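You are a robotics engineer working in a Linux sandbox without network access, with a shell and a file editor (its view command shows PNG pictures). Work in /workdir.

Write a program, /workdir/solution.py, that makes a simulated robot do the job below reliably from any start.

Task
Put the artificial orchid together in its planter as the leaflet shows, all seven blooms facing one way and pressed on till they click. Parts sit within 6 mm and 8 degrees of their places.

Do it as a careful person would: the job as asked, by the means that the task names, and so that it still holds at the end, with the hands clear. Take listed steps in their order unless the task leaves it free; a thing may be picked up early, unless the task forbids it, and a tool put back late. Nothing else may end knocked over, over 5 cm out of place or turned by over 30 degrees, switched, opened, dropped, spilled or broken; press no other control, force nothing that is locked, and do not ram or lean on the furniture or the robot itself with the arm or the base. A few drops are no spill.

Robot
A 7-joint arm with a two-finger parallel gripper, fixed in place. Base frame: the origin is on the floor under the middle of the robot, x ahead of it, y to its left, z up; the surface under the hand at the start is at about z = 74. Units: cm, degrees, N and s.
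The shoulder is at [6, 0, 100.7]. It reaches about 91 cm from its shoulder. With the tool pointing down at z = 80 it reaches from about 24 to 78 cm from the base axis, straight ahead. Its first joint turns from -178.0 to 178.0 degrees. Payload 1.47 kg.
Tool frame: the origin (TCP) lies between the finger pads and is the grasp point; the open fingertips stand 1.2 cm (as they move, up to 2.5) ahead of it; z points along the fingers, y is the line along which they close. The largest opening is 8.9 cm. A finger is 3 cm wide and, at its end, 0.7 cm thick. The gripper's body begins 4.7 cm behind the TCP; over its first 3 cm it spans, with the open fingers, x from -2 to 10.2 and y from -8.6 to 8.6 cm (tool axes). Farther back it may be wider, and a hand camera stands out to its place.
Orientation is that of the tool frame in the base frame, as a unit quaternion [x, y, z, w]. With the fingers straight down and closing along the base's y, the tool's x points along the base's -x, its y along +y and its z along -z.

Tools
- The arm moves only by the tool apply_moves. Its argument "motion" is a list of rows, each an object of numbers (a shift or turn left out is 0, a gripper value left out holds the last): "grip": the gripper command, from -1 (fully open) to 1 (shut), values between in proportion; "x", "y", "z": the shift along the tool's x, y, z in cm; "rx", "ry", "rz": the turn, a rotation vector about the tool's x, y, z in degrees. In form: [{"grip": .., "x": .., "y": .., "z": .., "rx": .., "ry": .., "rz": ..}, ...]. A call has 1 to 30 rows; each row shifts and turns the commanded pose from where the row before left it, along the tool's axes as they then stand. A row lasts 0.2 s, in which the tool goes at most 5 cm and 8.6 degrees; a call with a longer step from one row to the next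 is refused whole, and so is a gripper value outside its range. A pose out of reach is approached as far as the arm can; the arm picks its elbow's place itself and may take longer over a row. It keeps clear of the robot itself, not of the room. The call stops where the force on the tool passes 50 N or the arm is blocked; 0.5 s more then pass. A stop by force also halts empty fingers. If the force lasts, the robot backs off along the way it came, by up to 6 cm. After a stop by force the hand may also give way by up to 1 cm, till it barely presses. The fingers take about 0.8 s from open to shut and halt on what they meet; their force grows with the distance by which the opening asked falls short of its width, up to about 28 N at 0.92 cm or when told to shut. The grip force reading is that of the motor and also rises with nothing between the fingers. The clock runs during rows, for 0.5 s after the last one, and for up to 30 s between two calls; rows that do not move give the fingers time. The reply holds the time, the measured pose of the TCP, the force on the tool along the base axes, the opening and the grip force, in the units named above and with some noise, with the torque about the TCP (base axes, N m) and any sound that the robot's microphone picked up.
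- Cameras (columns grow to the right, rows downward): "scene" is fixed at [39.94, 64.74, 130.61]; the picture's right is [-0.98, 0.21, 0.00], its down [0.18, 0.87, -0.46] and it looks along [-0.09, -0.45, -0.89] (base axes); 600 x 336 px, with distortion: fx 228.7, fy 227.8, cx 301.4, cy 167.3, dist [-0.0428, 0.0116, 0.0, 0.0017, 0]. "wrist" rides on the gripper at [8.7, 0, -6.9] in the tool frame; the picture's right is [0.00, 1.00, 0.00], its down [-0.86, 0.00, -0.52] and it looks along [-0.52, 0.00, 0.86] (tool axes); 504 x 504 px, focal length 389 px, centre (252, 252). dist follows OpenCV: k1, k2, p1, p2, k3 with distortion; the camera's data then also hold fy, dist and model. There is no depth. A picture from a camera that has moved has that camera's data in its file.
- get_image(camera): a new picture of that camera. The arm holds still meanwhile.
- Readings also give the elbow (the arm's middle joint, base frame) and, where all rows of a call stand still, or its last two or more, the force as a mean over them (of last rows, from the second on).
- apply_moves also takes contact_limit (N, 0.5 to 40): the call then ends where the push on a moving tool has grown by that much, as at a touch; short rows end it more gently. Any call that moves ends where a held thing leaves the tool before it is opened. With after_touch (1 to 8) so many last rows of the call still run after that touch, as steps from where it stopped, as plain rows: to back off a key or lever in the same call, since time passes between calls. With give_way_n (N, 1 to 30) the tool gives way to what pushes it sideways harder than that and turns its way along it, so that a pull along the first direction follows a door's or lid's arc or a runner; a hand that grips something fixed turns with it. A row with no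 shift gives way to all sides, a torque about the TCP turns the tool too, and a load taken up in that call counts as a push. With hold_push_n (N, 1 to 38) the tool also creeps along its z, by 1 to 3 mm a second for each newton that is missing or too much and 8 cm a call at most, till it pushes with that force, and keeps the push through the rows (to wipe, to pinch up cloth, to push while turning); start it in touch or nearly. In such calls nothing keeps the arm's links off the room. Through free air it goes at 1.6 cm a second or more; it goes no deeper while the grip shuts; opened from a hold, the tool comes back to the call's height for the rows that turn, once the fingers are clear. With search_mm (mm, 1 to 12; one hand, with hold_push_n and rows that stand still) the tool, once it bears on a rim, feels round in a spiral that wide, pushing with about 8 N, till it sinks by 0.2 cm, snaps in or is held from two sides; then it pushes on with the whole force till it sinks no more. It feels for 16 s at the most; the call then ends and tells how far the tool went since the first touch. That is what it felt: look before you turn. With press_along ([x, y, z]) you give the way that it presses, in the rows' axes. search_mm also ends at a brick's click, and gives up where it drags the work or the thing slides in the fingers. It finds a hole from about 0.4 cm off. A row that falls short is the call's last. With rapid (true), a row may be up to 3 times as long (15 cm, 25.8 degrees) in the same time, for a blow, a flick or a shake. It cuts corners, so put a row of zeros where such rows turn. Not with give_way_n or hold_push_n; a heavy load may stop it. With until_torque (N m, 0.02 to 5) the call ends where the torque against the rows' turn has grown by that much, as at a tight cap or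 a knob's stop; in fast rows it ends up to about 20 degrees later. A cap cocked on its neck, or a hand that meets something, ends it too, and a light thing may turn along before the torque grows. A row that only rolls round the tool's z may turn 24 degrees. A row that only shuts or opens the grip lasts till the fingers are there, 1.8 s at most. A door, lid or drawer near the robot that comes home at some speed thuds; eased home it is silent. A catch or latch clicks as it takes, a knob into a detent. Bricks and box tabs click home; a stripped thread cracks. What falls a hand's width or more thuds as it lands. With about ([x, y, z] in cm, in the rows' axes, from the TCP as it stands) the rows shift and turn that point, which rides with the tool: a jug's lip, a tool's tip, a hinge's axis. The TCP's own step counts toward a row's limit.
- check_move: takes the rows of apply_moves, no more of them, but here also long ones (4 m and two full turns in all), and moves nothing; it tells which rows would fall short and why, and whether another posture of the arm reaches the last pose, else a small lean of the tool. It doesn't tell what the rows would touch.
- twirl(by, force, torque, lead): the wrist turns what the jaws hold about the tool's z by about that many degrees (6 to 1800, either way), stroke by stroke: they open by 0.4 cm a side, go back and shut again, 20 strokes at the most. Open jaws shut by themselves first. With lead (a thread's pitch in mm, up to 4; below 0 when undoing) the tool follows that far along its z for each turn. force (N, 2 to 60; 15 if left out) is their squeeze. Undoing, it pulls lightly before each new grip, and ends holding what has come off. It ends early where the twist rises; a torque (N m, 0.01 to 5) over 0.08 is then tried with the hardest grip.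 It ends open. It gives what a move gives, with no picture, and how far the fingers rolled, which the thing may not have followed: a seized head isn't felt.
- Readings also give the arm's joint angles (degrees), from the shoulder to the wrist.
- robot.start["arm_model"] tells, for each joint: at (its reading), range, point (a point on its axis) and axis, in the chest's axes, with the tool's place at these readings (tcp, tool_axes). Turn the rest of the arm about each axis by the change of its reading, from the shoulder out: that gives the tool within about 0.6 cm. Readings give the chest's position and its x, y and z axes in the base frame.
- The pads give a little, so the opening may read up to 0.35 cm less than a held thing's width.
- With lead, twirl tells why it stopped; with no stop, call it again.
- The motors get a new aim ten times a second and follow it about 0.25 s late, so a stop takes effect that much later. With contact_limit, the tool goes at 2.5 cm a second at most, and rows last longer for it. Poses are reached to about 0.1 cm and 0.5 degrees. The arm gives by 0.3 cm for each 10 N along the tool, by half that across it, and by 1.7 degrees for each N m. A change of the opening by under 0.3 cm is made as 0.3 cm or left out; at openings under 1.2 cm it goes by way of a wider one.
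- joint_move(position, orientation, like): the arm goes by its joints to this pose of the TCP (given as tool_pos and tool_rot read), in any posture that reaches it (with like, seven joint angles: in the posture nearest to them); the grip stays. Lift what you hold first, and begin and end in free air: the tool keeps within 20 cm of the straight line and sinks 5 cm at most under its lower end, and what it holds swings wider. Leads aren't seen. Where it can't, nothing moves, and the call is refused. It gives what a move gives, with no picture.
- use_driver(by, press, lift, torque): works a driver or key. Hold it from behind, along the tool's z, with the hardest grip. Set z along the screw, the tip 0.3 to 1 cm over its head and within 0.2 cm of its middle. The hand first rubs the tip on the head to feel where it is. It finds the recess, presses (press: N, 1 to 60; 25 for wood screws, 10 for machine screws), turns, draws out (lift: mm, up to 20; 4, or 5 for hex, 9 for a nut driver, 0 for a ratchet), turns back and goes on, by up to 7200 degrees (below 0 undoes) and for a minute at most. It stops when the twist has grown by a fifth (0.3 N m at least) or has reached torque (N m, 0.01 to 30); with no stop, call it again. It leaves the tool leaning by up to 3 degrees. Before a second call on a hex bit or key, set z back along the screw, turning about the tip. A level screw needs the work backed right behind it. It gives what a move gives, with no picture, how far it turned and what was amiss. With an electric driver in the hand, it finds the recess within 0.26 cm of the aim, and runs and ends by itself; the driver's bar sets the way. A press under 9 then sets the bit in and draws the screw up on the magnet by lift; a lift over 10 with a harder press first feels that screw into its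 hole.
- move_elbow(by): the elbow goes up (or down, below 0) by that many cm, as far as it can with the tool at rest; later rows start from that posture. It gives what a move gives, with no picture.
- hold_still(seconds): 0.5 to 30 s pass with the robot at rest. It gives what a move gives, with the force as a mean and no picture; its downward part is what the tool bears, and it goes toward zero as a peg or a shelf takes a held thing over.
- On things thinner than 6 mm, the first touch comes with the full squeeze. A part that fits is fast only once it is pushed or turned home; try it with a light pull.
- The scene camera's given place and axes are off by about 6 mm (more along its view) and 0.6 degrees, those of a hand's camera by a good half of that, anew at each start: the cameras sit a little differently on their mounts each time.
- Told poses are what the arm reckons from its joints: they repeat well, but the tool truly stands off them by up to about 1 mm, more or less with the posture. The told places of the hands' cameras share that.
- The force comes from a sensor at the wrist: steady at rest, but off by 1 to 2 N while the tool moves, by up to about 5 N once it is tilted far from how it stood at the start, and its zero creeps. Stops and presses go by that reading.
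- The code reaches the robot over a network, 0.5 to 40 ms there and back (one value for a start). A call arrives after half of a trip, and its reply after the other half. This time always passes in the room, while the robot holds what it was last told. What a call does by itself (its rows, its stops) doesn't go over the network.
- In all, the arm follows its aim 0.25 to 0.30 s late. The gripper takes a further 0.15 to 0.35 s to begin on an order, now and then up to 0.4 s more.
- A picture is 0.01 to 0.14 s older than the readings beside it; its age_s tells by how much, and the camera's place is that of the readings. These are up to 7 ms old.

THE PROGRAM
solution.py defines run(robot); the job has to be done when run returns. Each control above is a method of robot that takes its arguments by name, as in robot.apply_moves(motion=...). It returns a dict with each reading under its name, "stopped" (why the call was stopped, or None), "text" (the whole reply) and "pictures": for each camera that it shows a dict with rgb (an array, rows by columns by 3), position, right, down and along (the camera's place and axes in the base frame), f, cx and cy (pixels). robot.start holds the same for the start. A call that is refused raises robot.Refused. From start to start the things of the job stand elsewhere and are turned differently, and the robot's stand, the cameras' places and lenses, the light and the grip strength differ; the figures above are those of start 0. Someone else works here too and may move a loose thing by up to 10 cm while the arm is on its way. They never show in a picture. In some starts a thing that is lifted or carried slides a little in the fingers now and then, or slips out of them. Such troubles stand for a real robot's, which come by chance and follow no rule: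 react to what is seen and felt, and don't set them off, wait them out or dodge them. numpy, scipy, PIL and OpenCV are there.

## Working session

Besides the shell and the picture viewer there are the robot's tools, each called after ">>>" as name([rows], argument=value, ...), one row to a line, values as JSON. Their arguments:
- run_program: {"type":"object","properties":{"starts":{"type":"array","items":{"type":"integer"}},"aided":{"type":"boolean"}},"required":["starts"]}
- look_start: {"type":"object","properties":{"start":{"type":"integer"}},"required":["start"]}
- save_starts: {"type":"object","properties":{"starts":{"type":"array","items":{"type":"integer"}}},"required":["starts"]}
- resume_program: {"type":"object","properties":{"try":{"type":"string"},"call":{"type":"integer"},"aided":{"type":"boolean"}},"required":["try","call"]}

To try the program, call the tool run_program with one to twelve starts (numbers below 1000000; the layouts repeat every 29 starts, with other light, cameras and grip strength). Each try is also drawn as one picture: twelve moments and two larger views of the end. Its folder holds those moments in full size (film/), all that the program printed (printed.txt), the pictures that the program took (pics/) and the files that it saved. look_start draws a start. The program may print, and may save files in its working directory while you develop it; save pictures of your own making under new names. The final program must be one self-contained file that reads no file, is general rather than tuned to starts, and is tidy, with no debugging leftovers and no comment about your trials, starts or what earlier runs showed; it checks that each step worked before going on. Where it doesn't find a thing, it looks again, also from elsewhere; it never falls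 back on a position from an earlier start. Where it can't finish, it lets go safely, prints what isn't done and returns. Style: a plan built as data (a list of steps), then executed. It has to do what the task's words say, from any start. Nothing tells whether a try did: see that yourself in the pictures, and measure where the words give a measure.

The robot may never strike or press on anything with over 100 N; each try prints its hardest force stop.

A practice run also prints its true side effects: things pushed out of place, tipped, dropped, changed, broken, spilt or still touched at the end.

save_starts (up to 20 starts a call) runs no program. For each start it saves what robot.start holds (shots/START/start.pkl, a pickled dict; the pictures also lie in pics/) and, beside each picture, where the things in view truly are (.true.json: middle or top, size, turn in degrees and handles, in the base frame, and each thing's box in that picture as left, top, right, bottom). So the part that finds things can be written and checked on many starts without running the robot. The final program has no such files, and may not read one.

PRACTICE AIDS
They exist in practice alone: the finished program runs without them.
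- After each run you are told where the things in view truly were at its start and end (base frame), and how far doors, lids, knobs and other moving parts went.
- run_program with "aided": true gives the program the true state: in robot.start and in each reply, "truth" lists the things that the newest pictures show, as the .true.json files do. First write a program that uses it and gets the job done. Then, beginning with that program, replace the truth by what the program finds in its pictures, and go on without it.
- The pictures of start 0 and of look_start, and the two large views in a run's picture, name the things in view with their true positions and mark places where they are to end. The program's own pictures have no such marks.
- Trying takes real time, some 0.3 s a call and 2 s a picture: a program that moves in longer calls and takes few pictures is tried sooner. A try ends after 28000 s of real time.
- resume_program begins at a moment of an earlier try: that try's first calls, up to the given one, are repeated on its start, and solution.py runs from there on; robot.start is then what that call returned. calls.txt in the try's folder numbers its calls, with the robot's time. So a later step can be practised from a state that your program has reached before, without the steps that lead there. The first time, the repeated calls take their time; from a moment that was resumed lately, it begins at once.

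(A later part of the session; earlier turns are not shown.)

```bash
cd /workdir && ls && wc -l prog/*.py && ls runs | tail -20 && cat tmp/st.py && cat tmp/sh3.py && cat tmp/sum.py
```

```text
mk.sh
mkd.sh
pics
prog
runs
shots
solution.py
src
start0
tmp
   133 prog/a_geometry.py
   143 prog/b_arm.py
   288 prog/c_shapes.py
   144 prog/d1_planning.py
   220 prog/d2_grasps.py
   487 prog/e_vision.py
    66 prog/f_control.py
   314 prog/g_bench.py
   445 prog/h_job.py
  2240 total
045_start82
045_start83
045_start84
046_start85
046_start86
046_start87
046_start88
047_start0
048_start114
048_start89
048_start90
048_start91
048_start92
048_start93
048_start94
048_start95
048_start96
048_start97
048_start98
048_start99
exec(open('/workdir/tmp/lib.py').read())
import io
_src=open('/workdir/src/log.py').read();exec(_src[_src.index('class _U('):_src.index('import io')])
def state(run,i):
    run=run.replace('/','_start');P=pickle.load(open(rd(run)+'/pics.pkl','rb'))[i]
    class R: start=P[2]
    j=Job(R);d,g=_U(io.BytesIO(P[6])).load();j.__dict__.update(d);j.arm.grip=g
    if hasattr(j.ground,'points'): j.ground=ConvexHull(j.ground.points).equations
    for t in j.things: t.__dict__.setdefault('missed',[])
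    if j.carried: j.carried.__dict__.setdefault('blind',False);j.carried.__dict__.setdefault('attempts',0)
    return j
exec(open('/workdir/tmp/lib.py').read())
# usage: cols run:i,j,k[@zoom] ...
cols=int(sys.argv[1]);ims=[];names=[];plain=False
for a in sys.argv[2:]:
    if a=='plain': plain=True;continue
    run,sel=a.split(':');z=float(sel.split('@')[1]) if '@' in sel else 1;run=run.replace('/','_start')
    for i in map(int,sel.split('@')[0].split(',')):
        v,th=picview(run,i);S=1 if z==1 and cols>2 else 2 if z<2 else 4
        im=draw(v,[] if plain else [t for t in th if t.kind!='leaflet'],S)
        if z>1:
            c=[t for t in th if isinstance(t.shape,Part)];c=min(c,key=lambda t:t.distance(v.tool[None,:3,3]+v.tool[:3,2])[0])
            q=(v.project(c.place-(0 if c.kind=='bloom' else 1.5)*Z)*S).astype(int);R=int(252*S/z);q=np.clip(q,R,504*S-R);im=im[q[1]-R:q[1]+R,q[0]-R:q[0]+R]
        ims.append(cv2.resize(im,(504,504) if cols>2 else (800,800),interpolation=cv2.INTER_AREA));names.append(f'{run[-2:]} #{i} {v.name} c{v.call}')
sheet(ims,'/workdir/tmp/a.png',cols,min(1.1,3.4/cols) if cols>2 else 1,names)
import sys,glob,re
# compact per-placement summary; with a second argument only the unusual lines
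brief=len(sys.argv)>2
for d in sorted(glob.glob('/workdir/runs/%s*'%sys.argv[1])):
    print('==',d.split('/')[-1]);cur=''
    def flush():
        global cur
        if cur and (not brief or re.search(r'[!<R]|\{(?!snap)|S\(0\.[4-9]|\d\d°|[5-9]°|c[3-9]\d\d|room',cur) or cur.count(' t')>1+cur.startswith(' ')+('tall' in cur[:12])): print(cur)
        cur=''
    for l in open(d+'/log.txt'):
        t=l[:6].strip();b=l[6:].strip()
        m=re.match(r'pick <(.*?)\[.*?\] ([\w-]+) lean (\S+) seat:(.*?)\[.* cost (\d+)',b)
        if m: flush();cur=f"{float(t):.0f} {m[1]} {m[2]} {m[3]}>{m[4]} c{m[5]}:"
        elif b.startswith('shut w'): cur+=' w'+b.split()[2]
        elif re.match(r'move [2-3]',b): cur+=' t'+re.findall(r'-?\d+\.\d*',b.split('left')[1].split(']')[0])[2]
        elif b.startswith('feel'): cur+=' f'+b.split()[1]+'('+re.findall(r'-?\d+\.\d+',b.split(']')[0]+' 0.0')[-2]+(')' if 'sank' in b else ' '+b.split("', '")[-1][:14]+')' if "', '" in b else ' none)') if 'feel 0s' not in b and re.findall(r'\[-?\d',b) else ' f?'
        elif b.startswith('SEATED'): V=list(map(float,b[b.index('[')+1:-1].split()));cur+=' S(%.2f %.2f %.0f°)'%((V[0]**2+V[1]**2)**.5,V[2],sum(x*x for x in V[3:])**.5)
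        elif b.startswith('TROUBLE'): cur+=' !%s@%.0f'%(b[8:],float(t));flush()
        elif b.startswith('!!') and 'it sank' in b: pass
        elif b.startswith('!!'): cur+=' {'+re.sub(r'.*call \d+ ','',b)[:60].split(' F [')[0].replace("None ['heard: ",'').replace("']",'')+'}'
        elif b.startswith('REFUSED'): cur+=' R'
        elif re.search(r'#\d+ track.* False',b): cur+=' <'+re.sub(r' ?track| False','',b.split('[')[0]).strip()+'>'
        elif b.startswith('END') or 'Error' in l: flush();print(l.strip()[:150])
```

```bash
cd /workdir && cat prog/a*.py prog/b*.py prog/c*.py
```

```text
"""Puts the artificial orchid together in its planter. Lengths are in cm, angles in degrees, forces in N."""
import contextlib
import copy
import functools
import heapq
import itertools
import math
import re

import cv2
import numpy as np
from scipy import ndimage
from scipy.interpolate import CubicSpline
from scipy.spatial import ConvexHull, cKDTree
from scipy.spatial.transform import Rotation

X, Y, Z = np.eye(3)
TABLE = 74.0


class Trouble(Exception):
    """A step did not work out."""


# ---------------------------------------------------------------- geometry
def sin(degrees):
    return np.sin(np.radians(degrees))


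def cos(degrees):
    return np.cos(np.radians(degrees))


def length(v):
    return np.linalg.norm(v, axis=-1)


def unit(v):
    v = np.asarray(v, float)
    return v / (length(v)[..., None] + 1e-12)


def dots(a, b):
    return np.einsum('...i,...i->...', a, b)


def angle(a, b):
    return np.degrees(np.arccos(np.clip(dots(unit(a), unit(b)), -1, 1)))


def pose(R, p):
    T = np.eye(4)
    T[:3, :3], T[:3, 3] = R, p
    return T


def shift(*p):
    return pose(np.eye(3), p[0] if len(p) == 1 else p)


def turn(axis, degrees):
    return pose(Rotation.from_rotvec(unit(axis) * degrees, degrees=True).as_matrix(), 0)


def upright(x, y, z, yaw):
    return shift(x, y, z) @ turn(Z, yaw)


def frame(z, y, p):
    """The pose at p whose z axis is z and whose y axis is nearest to y."""
    z = unit(z)
    y = unit(y - np.dot(y, z) * z)
    return pose(np.column_stack([np.cross(y, z), y, z]), p)


def inverse(T):
    return pose(T[:3, :3].T, -T[:3, :3].T @ T[:3, 3])


def rigid(T):
    """The pose, cleared of rounding errors."""
    return pose(Rotation.from_matrix(T[:3, :3]).as_matrix(), T[:3, 3])


def nudge(v):
    """The pose given by a shift and a rotation vector."""
    return pose(Rotation.from_rotvec(v[3:6], degrees=True).as_matrix(), v[:3])


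def offset(A, B):
    """Shift and rotation vector from pose A to pose B, in A's axes."""
    D = inverse(A) @ B
    return np.r_[D[:3, 3], Rotation.from_matrix(D[:3, :3]).as_rotvec(degrees=True)]


def apart(A, B):
    """Distance and angle between two poses."""
    v = offset(A, B)
    return length(v[:3]), length(v[3:])


def between(A, B, count):
    """Poses in equal steps from A, which is left out, to B."""
    v = offset(A, B)
    return [A @ nudge(v * (i + 1) / count) for i in range(count)]


def apply(T, points):
    """Points carried by one pose or by each of an array of poses."""
    return points @ np.swapaxes(T[..., :3, :3], -1, -2) + (T[:3, 3] if T.ndim == 2 else T[..., None, :3, 3])


def yaw_of(T):
    return math.degrees(math.atan2(T[1, 0], T[0, 0]))


def grid(*axes):
    return np.array(list(itertools.product(*axes)), float)


def thin_out(points, cell):
    return points[np.unique(np.floor(points / cell), axis=0, return_index=True)[1]]


def spread_out(points, count):
    """So many of the points, as far from each other as can be."""
    chosen, gap = [], length(points - points.mean(0))
    for _ in range(min(count, len(points))):
        chosen.append(points[gap.argmax()])
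        gap = np.minimum(gap if len(chosen) > 1 else np.inf, length(points - chosen[-1]))
    return np.array(chosen)


# ---------------------------------------------------------------- the arm and the hand
SHOULDER = np.array([6.0, 0.0, 100.7])
LINKS = [(0, 0, 0), (0, -90, 0), (0, 90, 29.3), (5.25, 90, 0), (7.75, 90, 34.25), (0, 90, 0), (7.6, -90, 24.7)]
LIMITS = np.array([[-175, 175], [-116, 118], [-175, 175], [-3, 181], [-175, 175], [-95, 178], [-175, 175.0]])
ARM_BALLS = np.array([  # link, centre in its frame, radius
    (1, 0, 0, 7, 5.5), (1, 0, -8, 8, 4.5), (1, 0, -15, 7, 5), (1, 0, -15, 0, 5), (2, 0, 0, -8, 5), (2, 3, 0, -2, 5.8),
    (3, 0, 0, 0, 5.8), (3, 0, 0, 7, 5), (3, 7, -6, 7, 4.5), (3, 7.75, -12, 3, 5), (4, 0, 0, -17, 4.4),
    (4, 0, 0, -11, 4.4), (4, 0, 5, -6, 4.2), (4, 0, 5, 0, 4.5), (4, 0, 0, -5, 4.2), (5, 0, 0, 0, 4.5),
    (6, 0, 0, -26.5, 4.4), (6, 0, 0, -22, 4.4), (6, 0, 0, -18, 4.2)])
BASE_BALLS = np.array([(6, 0, z, 6) for z in (78, 85, 92, 100)], float)
OPEN = 8.8


def link_frames(q):
    """Frames (n, 7, 4, 4) of the seven links for joint angles (n, 7); the last is the tool's."""
    q = np.radians(np.atleast_2d(q))
    q[:, 3] = np.pi - q[:, 3]
    T = np.tile(shift(SHOULDER), (len(q), 1, 1))
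    frames = []
    for i, (a, alpha, d) in enumerate(LINKS):
        ca, sa, c, s = cos(alpha), sin(alpha), np.cos(q[:, i]), np.sin(q[:, i])
        A = np.zeros_like(T)
        A[:, 0, 0], A[:, 0, 1], A[:, 0, 3] = c, -s, a
        A[:, 1, 0], A[:, 1, 1], A[:, 1, 2], A[:, 1, 3] = s * ca, c * ca, -sa, -sa * d
        A[:, 2, 0], A[:, 2, 1], A[:, 2, 2], A[:, 2, 3] = s * sa, c * sa, ca, ca * d
        A[:, 3, 3] = 1
        T = T @ A
        frames.append(T)
    return np.stack(frames, 1)


def tool_at(q):
    return link_frames(q)[0, 6]


def jacobian(frames):
    """How the tool shifts (m) and turns (rad) with each joint (rad)."""
    axes = frames[:, :, :3, 2] * np.array([1, 1, 1, -1, 1, 1, 1])[:, None]
    arms = (frames[:, 6:, :3, 3] - frames[:, :, :3, 3]) / 100
    return np.concatenate([np.cross(axes, arms), axes], 2).transpose(0, 2, 1)


def follow(q, way, step=2.0):
    """Postures (steps, n, 7) that the arm passes from each of q as the tool shifts along the vector way."""
    count = max(1, math.ceil(length(way) / step))
    passed = [np.atleast_2d(q)]
    start = link_frames(q)[:, 6]
    for i in range(1, count + 1):
        q = passed[-1]
        for _ in range(2):
            frames = link_frames(q)
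            J, T = jacobian(frames), frames[:, 6]
            twist = np.cross(T[:, :3, :3], start[:, :3, :3], axis=1).sum(2) / 2
            miss = np.c_[(start[:, :3, 3] + way * i / count - T[:, :3, 3]) / 100, twist]
            Jt = J.transpose(0, 2, 1)
            q = q + np.degrees(Jt @ np.linalg.solve(J @ Jt + 1e-5 * np.eye(6), miss[..., None]))[..., 0]
        passed.append(q)
    return np.array(passed)


def postures(T, step=6.0):
    """All joint angles within the limits that put the tool at T, with the last joint on a grid."""
    q7 = np.radians(np.arange(-171, 171.1, step))
    x6 = np.outer(np.cos(q7), T[:3, 0]) - np.outer(np.sin(q7), T[:3, 1])
    z6 = np.cross(x6, T[:3, 2])
    reach = T[:3, 3] - 24.7 * T[:3, 2] - 7.6 * x6 - SHOULDER
    upper, fore = math.hypot(29.3, 5.25), math.hypot(34.25, 7.75)
    cos_elbow = (upper ** 2 + fore ** 2 - length(reach) ** 2) / (2 * upper * fore)
    q4 = np.arccos(np.clip(cos_elbow, -1, 1)) - math.atan2(5.25, 29.3) - math.atan2(7.75, 34.25)
    # In the arm's plane (out, up) the wrist lies towards w, and the forearm's axis points along f.
    f = np.stack([np.sin(q4), -np.cos(q4)], 1)
    w = unit(np.array([5.25, 29.3]) + 34.25 * f + 7.75 * np.stack([np.cos(q4), np.sin(q4)], 1))
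    f_along, f_across = dots(f, w), f[:, 0] * w[:, 1] - f[:, 1] * w[:, 0]
    u = unit(reach)
    side = z6 - dots(z6, u)[:, None] * u
    # The plane swivels about u till the forearm's axis is square to the sixth joint's.
    cos_swivel = -f_along * dots(z6, u) / (f_across * length(side) + 1e-12)
    ok = (np.abs(cos_elbow) < 1) & (np.abs(cos_swivel) <= 1)
    q7, x6, z6, q4, w, u, side, cos_swivel, f_along, f_across = (
        a[ok] for a in (q7, x6, z6, q4, w, u, unit(side), cos_swivel, f_along, f_across))
    found = []
    for sign in (1, -1):
        v = cos_swivel[:, None] * side + sign * np.sqrt(1 - cos_swivel ** 2)[:, None] * np.cross(u, side)
        x3, z3 = w[:, :1] * u + w[:, 1:] * v, w[:, 1:] * u - w[:, :1] * v
        z5 = f_along[:, None] * u + f_across[:, None] * v
        x4 = np.cos(q4)[:, None] * x3 + np.sin(q4)[:, None] * z3
        x5 = np.cross(z5, z6)
        q5 = np.arctan2(dots(np.cross(x4, x5), z5), dots(x4, x5))
        q6 = np.arctan2(dots(np.cross(x5, x6), z6), dots(x5, x6))
        for flip in (1, -1):
            q1 = np.arctan2(flip * z3[:, 1], flip * z3[:, 0])
            q2 = flip * np.arccos(np.clip(z3[:, 2], -1, 1))
            x2 = np.stack([np.cos(q1) * np.cos(q2), np.sin(q1) * np.cos(q2), -np.sin(q2)], 1)
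            q3 = np.arctan2(dots(np.cross(x2, x3), z3), dots(x2, x3))
            found.append(np.degrees(np.stack([q1, q2, q3, np.pi - q4, q5, q6, q7], 1)))
    q = np.concatenate(found)
    return q[limit_room(q) > 0]


def stretch(tools):
    """The least distance from shoulder to wrist for each of the tool poses."""
    way = tools[:, :3, 3] - 24.7 * tools[:, :3, 2] - SHOULDER
    return np.hypot(dots(way, tools[:, :3, 2]), length(np.cross(way, tools[:, :3, 2])) - 7.6)


def limit_room(q):
    return np.minimum(q - LIMITS[:, 0], LIMITS[:, 1] - q).min(-1)


def awkwardness(q):
    """A cost for postures that are twisted, have a low elbow, or are near a joint's limit or a singularity."""
    frames = link_frames(q)
    ease = np.linalg.svd(jacobian(frames) * np.array([1, 1, 1, .3, .3, .3])[:, None], compute_uv=False)[:, -1]
    twist = np.maximum(0, np.abs(np.atleast_2d(q)[:, [2, 4]]) - (50, 80)).sum(1)
    return (4 * np.maximum(0, 124 - frames[:, 3, 2, 3]) + 4 * np.maximum(0, 20 - limit_room(q))
            + 3000 * np.maximum(0, 0.05 - ease) + twist)


def fingertip(width):
    """How far the fingertips stand ahead of the TCP."""
    return math.sqrt(5.5 ** 2 - (width / 2 - 0.9) ** 2) - 2.99


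@functools.lru_cache(None)
def hand_balls(width, fine=False):
    """Balls (x, y, z, radius) that fill the hand, in the tool frame."""
    if fine:
        finger = [grid(np.linspace(-1.15, 1.15, 6), [0.35], np.linspace(-3.65, -0.35, 8), [0.35]),
                  grid(np.linspace(-1.35, 1.35, 7), [0.15, 0.55], [-0.15], [0.15]),
                  grid([-0.45, 0.45], [1.0], np.linspace(-3.7, -1.45, 4), [0.52])]
    else:
        finger = [grid([-0.8, 0.8], [0.5], [-0.7, -2.0, -3.2], [1.05])]
    finger += [grid([-0.65, 0.65], [0.95], [-4.6], [0.98]), grid([-0.6, 0.6], [1.8], [-5.4], [1.0]), [(0, 0.6, -6.2, 1)]]
    finger = np.concatenate(finger) + (0, width / 2, fingertip(width), 0)
    knuckle = grid([-0.6, 0.6], [0], [0]) + np.array([(0, 0.1, 5.45), (0, 1.0, 4.9), (0, 1.8, 4.5), (0, 0.95, 3.3)])[:, None]
    swung = shift(0, 3.5, -9.2) @ turn(X, -math.degrees(math.asin((width / 2 - 0.9) / 5.5)))
    finger = np.r_[finger, np.insert(apply(swung, knuckle.reshape(-1, 3)), 3, 0.88, 1)]
    body = [grid([0], [-3, 0, 3], [-7], [2.6]), grid([-1, 1], [-4.1, 4.1], [-5.7], [1.1]), grid([0], [-1.8, 1.8], [-10.5], [3.7]),
            [(0, 0, -14, 4.4), (-4, 0, -9.6, 2.3), (-4, 0, -11, 2.3)],
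            [(9.2, 0, -8.2, 2.3), (7, 0, -9.9, 1.4), (5, 0, -11.4, 1.4)]]
    return np.concatenate([finger, finger * (1, -1, 1, 1)] + body)


# ---------------------------------------------------------------- the things
class Block:
    """A thing made of boxes, each a pose and half sizes, with marks: edges where it shows light against dark."""

    def __init__(self, *boxes, marks=(), coloured=()):
        self.boxes, self.coloured = [(T, np.array(half, float)) for T, half in boxes], coloured
        self.marks = np.concatenate(marks) if marks else None
        self.pieces = [apply(T, grid([-1, 1], [-1, 1], [-1, 1]) * half) for T, half in self.boxes]
        self.middle, self.hull = self.pieces[0].mean(0), np.concatenate(self.pieces)

    def distance(self, points):
        least = np.full(len(points), np.inf)
        for T, half in self.boxes:
            out = np.abs((points - T[:3, 3]) @ T[:3, :3]) - half
            least = np.minimum(least, length(np.maximum(out, 0)) + np.minimum(out.max(1), 0))
        return least

    def crosses(self, eye, points):
        """Which of the lines from the eye to the points pass through the thing."""
        crossed = np.zeros(len(points), bool)
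        for T, half in self.boxes:
            origin, way = (eye - T[:3, 3]) @ T[:3, :3], (points - eye) @ T[:3, :3] + 1e-9
            a, b = (-half - origin) / way, (half - origin) / way
            enter, leave = np.minimum(a, b).max(1), np.maximum(a, b).min(1)
            crossed |= (enter < leave) & (leave > 0) & (enter < 1 - 0.1 / length(way))
        return crossed

    def skin(self):
        return skin_of(self.pieces, 0.5)


class Part:
    """A thing made of convex pieces, each an array of corners, listed by colour with the main colour first."""

    def __init__(self, **coloured):
        self.coloured, self.colour = coloured, next(iter(coloured))
        self.pieces = sum(coloured.values(), [])
        self.skin = skin_of(self.pieces, 0.2)
        self.tree = cKDTree(self.skin)
        self.low, self.high = self.skin.min(0), self.skin.max(0)
        self.middle = self.skin.mean(0)
        self.hull = self.skin[ConvexHull(self.skin).vertices]
        self.spots = {colour: spread_out(skin_of(pieces, 0.4), 48) for colour, pieces in coloured.items()}

    def gaps(self):
        """The distance to the skin on a grid round the part."""
        axes = [np.arange(a - 6, b + 6.3, 0.3) for a, b in zip(self.low, self.high)]
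        return self.tree.query(np.stack(np.meshgrid(*axes, indexing='ij'), -1), eps=0.2)[0]

    def distance(self, points):
        least = length(np.maximum(0, np.maximum(self.low - points, points - self.high)))
        near = least < 6
        least[near] = ndimage.map_coordinates(self.gaps, (points[near] - self.low + 6).T / 0.3, order=1)
        near = least < 0.6
        least[near] = self.tree.query(points[near])[0]
        return least


def skin_of(pieces, cell):
    """Points spread over the surfaces of convex pieces."""
    points = []
    for piece in pieces:
        for corners in piece[ConvexHull(piece, qhull_options='QJ').simplices]:
            n = math.ceil(length(corners - np.roll(corners, 1, 0)).max() / cell * 1.3)
            a, b = np.triu_indices(n + 1)
            points.append(np.c_[a, b - a, n - b] / n @ corners)
    return thin_out(np.concatenate(points), cell)


def resting_up(shape, about):
    """The direction in a part's frame, near the given one, that points up when it lies on the table."""
    faces = ConvexHull(shape.hull - shape.middle).equations
    return -faces[np.argmax(faces[:, 3] - np.maximum(0, angle(-faces[:, :3], about) - 35)), :3]


def slab(half_x, half_y, height):
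    """A box that hangs below its frame."""
    return shift(0, 0, -height / 2), (half_x, half_y, height / 2)


def border(half_x, half_y, T=np.eye(4), count=12, light_inside=True):
    """Marks round a rectangle: for each a point, a second along the edge and a third on the dark side."""
    out = 1 if light_inside else -1
    marks = []
    for side in (1, -1):
        for across, along, a, b in ((X, Y, half_x, half_y), (Y, X, half_y, half_x)):
            spots = np.linspace(-1, 1, max(4, round(count * b / max(a, b))) + 2)[1:-1]
            marks += [side * a * across + spot * b * along + 0.05 * np.array([0 * X, along, out * side * across])
                      for spot in spots]
    return apply(T, np.array(marks))


def lathe(profile, at=(0, 0, 0), sides=16):
    """A round piece from its radii and heights."""
    around = np.arange(sides) * 360 / sides
    return np.concatenate([np.c_[r * cos(around), r * sin(around), np.full(sides, z)] for r, z in profile]) + at


def rod(a, b, radius):
    size = length(b - a)
    ends = [(0.7 * radius, -0.7 * radius), (radius, 0), (radius, size), (0.7 * radius, size + 0.7 * radius)]
    return apply(frame(b - a, Y, a), lathe(ends, sides=10))


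PEG = 2.27
COLLAR = 0.67


def plug():
    """The square peg and the round collar of a leaf or spike. The frame's origin is the collar's foot."""
    return [grid([-0.4, 0.4], [-0.4, 0.4], [0, -PEG]), lathe([(COLLAR, 0), (COLLAR, 2.02), (0.5, 2.7)])]


def leaf(rib, widths, fold):
    """A leaf arching towards +x, from the control points of its midrib and its half widths."""
    def curve(u):
        k = np.arange(5)
        return np.array([1, 4, 6, 4, 1]) * u[:, None] ** k * (1 - u[:, None]) ** (4 - k) @ np.insert(rib, 1, 0, 1)
    u = np.linspace(0, 1, 15)
    normal = np.cross(unit(curve(u + 1e-4) - curve(u - 1e-4)), Y)
    half = CubicSpline([0, .1, .25, .45, .65, .8, .92, 1], widths)(u)
    section = [(0, 0, 0.09), (0.5, 0.12, 0.1), (1, fold, 0.115)]
    part = Part(green=plug() + [
        np.array([curve(u)[j] + side * half[j] * out * Y + (half[j] * rise + face * thick) * normal[j]
                  for j in (i, i + 1) for out, rise, thick in section for face in (1, -1)])
        for i in range(len(u) - 1) for side in (1, -1)])
    part.rib, part.normals, part.halves, part.fold = curve(u), normal, half, fold
    return part


PIN_FOOT, PIN_TOP = 0.89, 1.78


def spike(stems, pins):
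    """A flower spike arching towards +x. The first stem ends in the bud; pins stand on the given nodes."""
    stems = [np.insert(np.array(stem, float), 1, 0, 1) for stem in stems]
    nodes = np.insert(np.array(pins, float), 1, 0, 1)
    lines = [np.linspace(a, b, 2 + int(length(b - a) / 3)) for stem in stems for a, b in zip(stem, stem[1:])]
    pieces = plug() + [rod(a, b, 0.28) for line in lines for a, b in zip(line, line[1:])]
    pieces.append(lathe([(0.66 * cos(a), 0.68 * sin(a)) for a in range(-75, 76, 30)], stems[0][-1], 10))
    for node in nodes:
        pieces += [lathe([(0.3, 0.1), (0.4, 0.45), (0.445, PIN_FOOT)], node, 12),
                   lathe([(0.19, PIN_FOOT), (0.19, PIN_TOP - 0.15), (0.1, PIN_TOP)], node, 10)]
    part = Part(green=pieces)
    part.stem, part.seats = stems[0], nodes + PIN_FOOT * Z
    return part


CAP = 0.7
PETALS = np.array([1.0, 0, 1.2])


def bloom():
    """A bloom facing +x. The frame's origin is the foot of its cap."""
    u = np.array([0, .15, .3, .45, .6, .75, .85, .93, 1])
    petals = []
    for lean, size, width, peak, blunt, depth, slope in [
            (0, 2.417, 0.838, 1.442, 0.755, 0.786, 0.109), (79.5, 2.426, 1.248, 1.351, 0.661, 0.841, 0.12),
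            (143.2, 2.477, 0.725, 1.57, 0.742, 0.823, 0.094), (180, 1.3, 0.44, 1.2, 0.6, 0.95, 0.42)]:
        half = width * np.sin(np.pi * (0.985 * u + 0.005) ** peak) ** blunt
        flat = np.array([(depth + slope * r + face, side * h, r)
                         for r, h in zip(u * size, half) for side in (1, -1) for face in (0.025, -0.025)])
        petals += [apply(shift(1.2 * Z) @ turn(X, a), flat) for a in {lean % 360, -lean % 360}]
    return Part(pink=petals, green=[lathe([(CAP, 0), (CAP, 1.75), (0.65, 1.86), (0.44, 2.0)], sides=24)])


STOCK = {'long leaf': 2, 'short leaf': 2, 'short spike': 1, 'tall spike': 1, 'bloom': 7}
SOCKETS = {'long leaf': [upright(6.6, 0, 0, 0), upright(-6.6, 0, 0, 180)],
           'short leaf': [upright(0, 1.4, 0, 90), upright(0, -1.4, 0, -90)],
           'spike': [upright(3, 0, 0, 0), upright(-3, 0, 0, 180)]}
LEAF_HOLES = [upright(x, -1.95, 0, 90) for x in (-11.1, -3.7, 3.7, 11.1)]
POSTS = [upright(x, y, 1.87, -90) for x, y in [(-6.8, -3), (0, -3), (6.8, -3), (-10.2, 3.8), (-3.4, 3.8), (3.4, 3.8),
                                               (10.2, 3.8)]]
RACKS = {'leaf rack': [(kind, T) for T in LEAF_HOLES for kind in ('long leaf', 'short leaf')],
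         'spike rack': [('short spike', upright(10, -2.8, 0, 180)), ('tall spike', upright(-4, 2.8, 0, 0))],
         'bloom rack': [('bloom', T) for T in POSTS]}
HEIGHTS = {'planter': 7, 'moss': 4, 'leaf rack': 3, 'spike rack': 3, 'bloom rack': 1.2, 'leaflet': 0}
MOSS_HEIGHT = 1.43
RIM = border(10, 4.4, shift(0, 0, -MOSS_HEIGHT), 24)
BOARD = turn(Y, 30) @ shift(0, 0, 15) @ turn(Y, 90)

SHAPES = {
    'long leaf': leaf([(0.231, 2.4), (1.048, 4.186), (4.674, 6.966), (10.505, 5.053), (12.467, 3.566)],
                      [0.704, 1.161, 1.83, 2.414, 2.367, 1.796, 1.01, 0.194], 0.347),
    'short leaf': leaf([(0.17, 2.4), (0.559, 4.18), (3.363, 7.141), (7.201, 5.014), (8.455, 3.617)],
                       [0.611, 0.962, 1.546, 2.036, 1.986, 1.49, 0.83, 0.204], 0.325),
    'short spike': spike([[(0, 2.5), (0, 9.65), (1, 11.63), (3, 12.64), (8.3, 12.65), (13.5, 10.94), (15.78, 9.5)]],
                         [(3, 12.64), (8.3, 12.65), (13.5, 10.94)]),
    'tall spike': spike([[(0, 2.5), (0, 16.65), (0.4, 18.87), (1.4, 20.27), (6.7, 20.47), (11.9, 18.16), (14.17, 16.41)],
                         [(0, 15.5), (-2.04, 17.46), (-4, 18.16)]],
                        [(-4, 18.16), (1.4, 20.27), (6.7, 20.47), (11.9, 18.16)]),
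    'bloom': bloom(),
    'moss': Block(slab(8.5, 2.8, 4), coloured=['green'], marks=[
        border(half, half, T, 4, half > 0.5) for half in (0.712, 0.386) for T in sum(SOCKETS.values(), [])]),
    'planter': Block(slab(10, 4.4, 7), marks=[border(10, 4.4, count=24), border(8.58, 2.88, np.eye(4), 24, False)]),
    'leaf rack': Block(slab(13.5, 4.5, 3), marks=[border(13.5, 4.5, count=24)]
                       + [border(0.445, 0.445, T, 4, False) for T in LEAF_HOLES]),
    'spike rack': Block(slab(12, 4.5, 3), marks=[border(12, 4.5, count=24)]),
    'bloom rack': Block(slab(13, 5.4, 1.2), marks=[border(13, 5.4, count=24)]),
    'leaflet': Block((BOARD @ shift(0, 0, 0.3), (15.2, 21.1, 0.3)), (shift(12, 0, 4), (7.5, 21.1, 4)),
                     coloured=['green', 'pink'], marks=[border(15, 21, BOARD, 30)]),
    'room': Block((shift(0, 0, TABLE - 50), (200, 200, 50)), (shift(-10.2, 17.1, 120), (3, 3, 50)),
                  (shift(-10.2, 17.1, 150), (12, 12, 9))),
}


def finger_boxes(width):
    """The fingers as the hand's camera sees them."""
    tip, half = fingertip(width), width / 2
    return Block(*[box for side in (1, -1) for box in (
        (shift(0, side * (half + 0.45), tip - 1.9), (1.62, 0.5, 2.02)),
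        (shift(0, side * (half + 1.0), tip - 2.6), (1.2, 0.7, 1.7)),
        (shift(0, side * (half + 2.1), tip - 6), (1.8, 2.2, 2.4)))])


class Thing:
    def __init__(self, kind, T, shape=None):
        self.kind, self.shape, self.T = kind, shape or SHAPES[kind], T
        self.seat, self.score, self.examined, self.failures = None, 0, False, 0
        self.missed = []  # the grasps that have failed on it

    @property
    def sort(self):
        return self.kind.split()[-1]

    @property
    def base(self):
        return self.seat and self.seat.base

    @property
    def place(self):
        return self.T[:3, 3]

    @property
    def marks(self):
        """A block's marks. The moss in the planter also has those of the planter's rim."""
        return np.r_[self.shape.marks, RIM] if self.kind == 'moss' and self.seat else self.shape.marks

    def at(self, T):
        """A copy at another pose."""
        moved = copy.copy(self)
        moved.T = T
        return moved

    def away(self, T):
        """By how much its farthest point would move if it took pose T."""
        return length(apply(T, self.shape.hull) - apply(self.T, self.shape.hull)).max()

    def distance(self, points):
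        return self.shape.distance(self.local(points))

    def local(self, points):
        return (points - self.T[:3, 3]) @ self.T[:3, :3]

    @property
    def middle(self):
        return apply(self.T, self.shape.middle)

    @property
    def nominal(self):
        """The pose that it would have if it stood quite true on its seat or on the table."""
        if isinstance(self.shape, Part):
            return self.seat.T if self.seat else self.T
        z = self.base.nominal[2, 3] + self.seat.local[2, 3] if self.seat else TABLE + HEIGHTS[self.kind]
        return upright(*self.place[:2], z, yaw_of(self.T))

    @property
    def berth(self):
        """The extra room to be given to a part that hangs over the table's edge."""
        return 1.5 if self.kind in STOCK and apply(self.T, self.shape.hull)[:, 2].min() < TABLE - 0.8 else 0

    @property
    def sits_true(self):
        distance, twist = apart(self.T, self.nominal)
        return distance < 0.6 and twist < 9


class Seat:
    """A place for a part on another thing."""

    def __init__(self, base, local):
        self.base, self.local = base, local

    @property
    def T(self):
        return self.base.T @ self.local
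```

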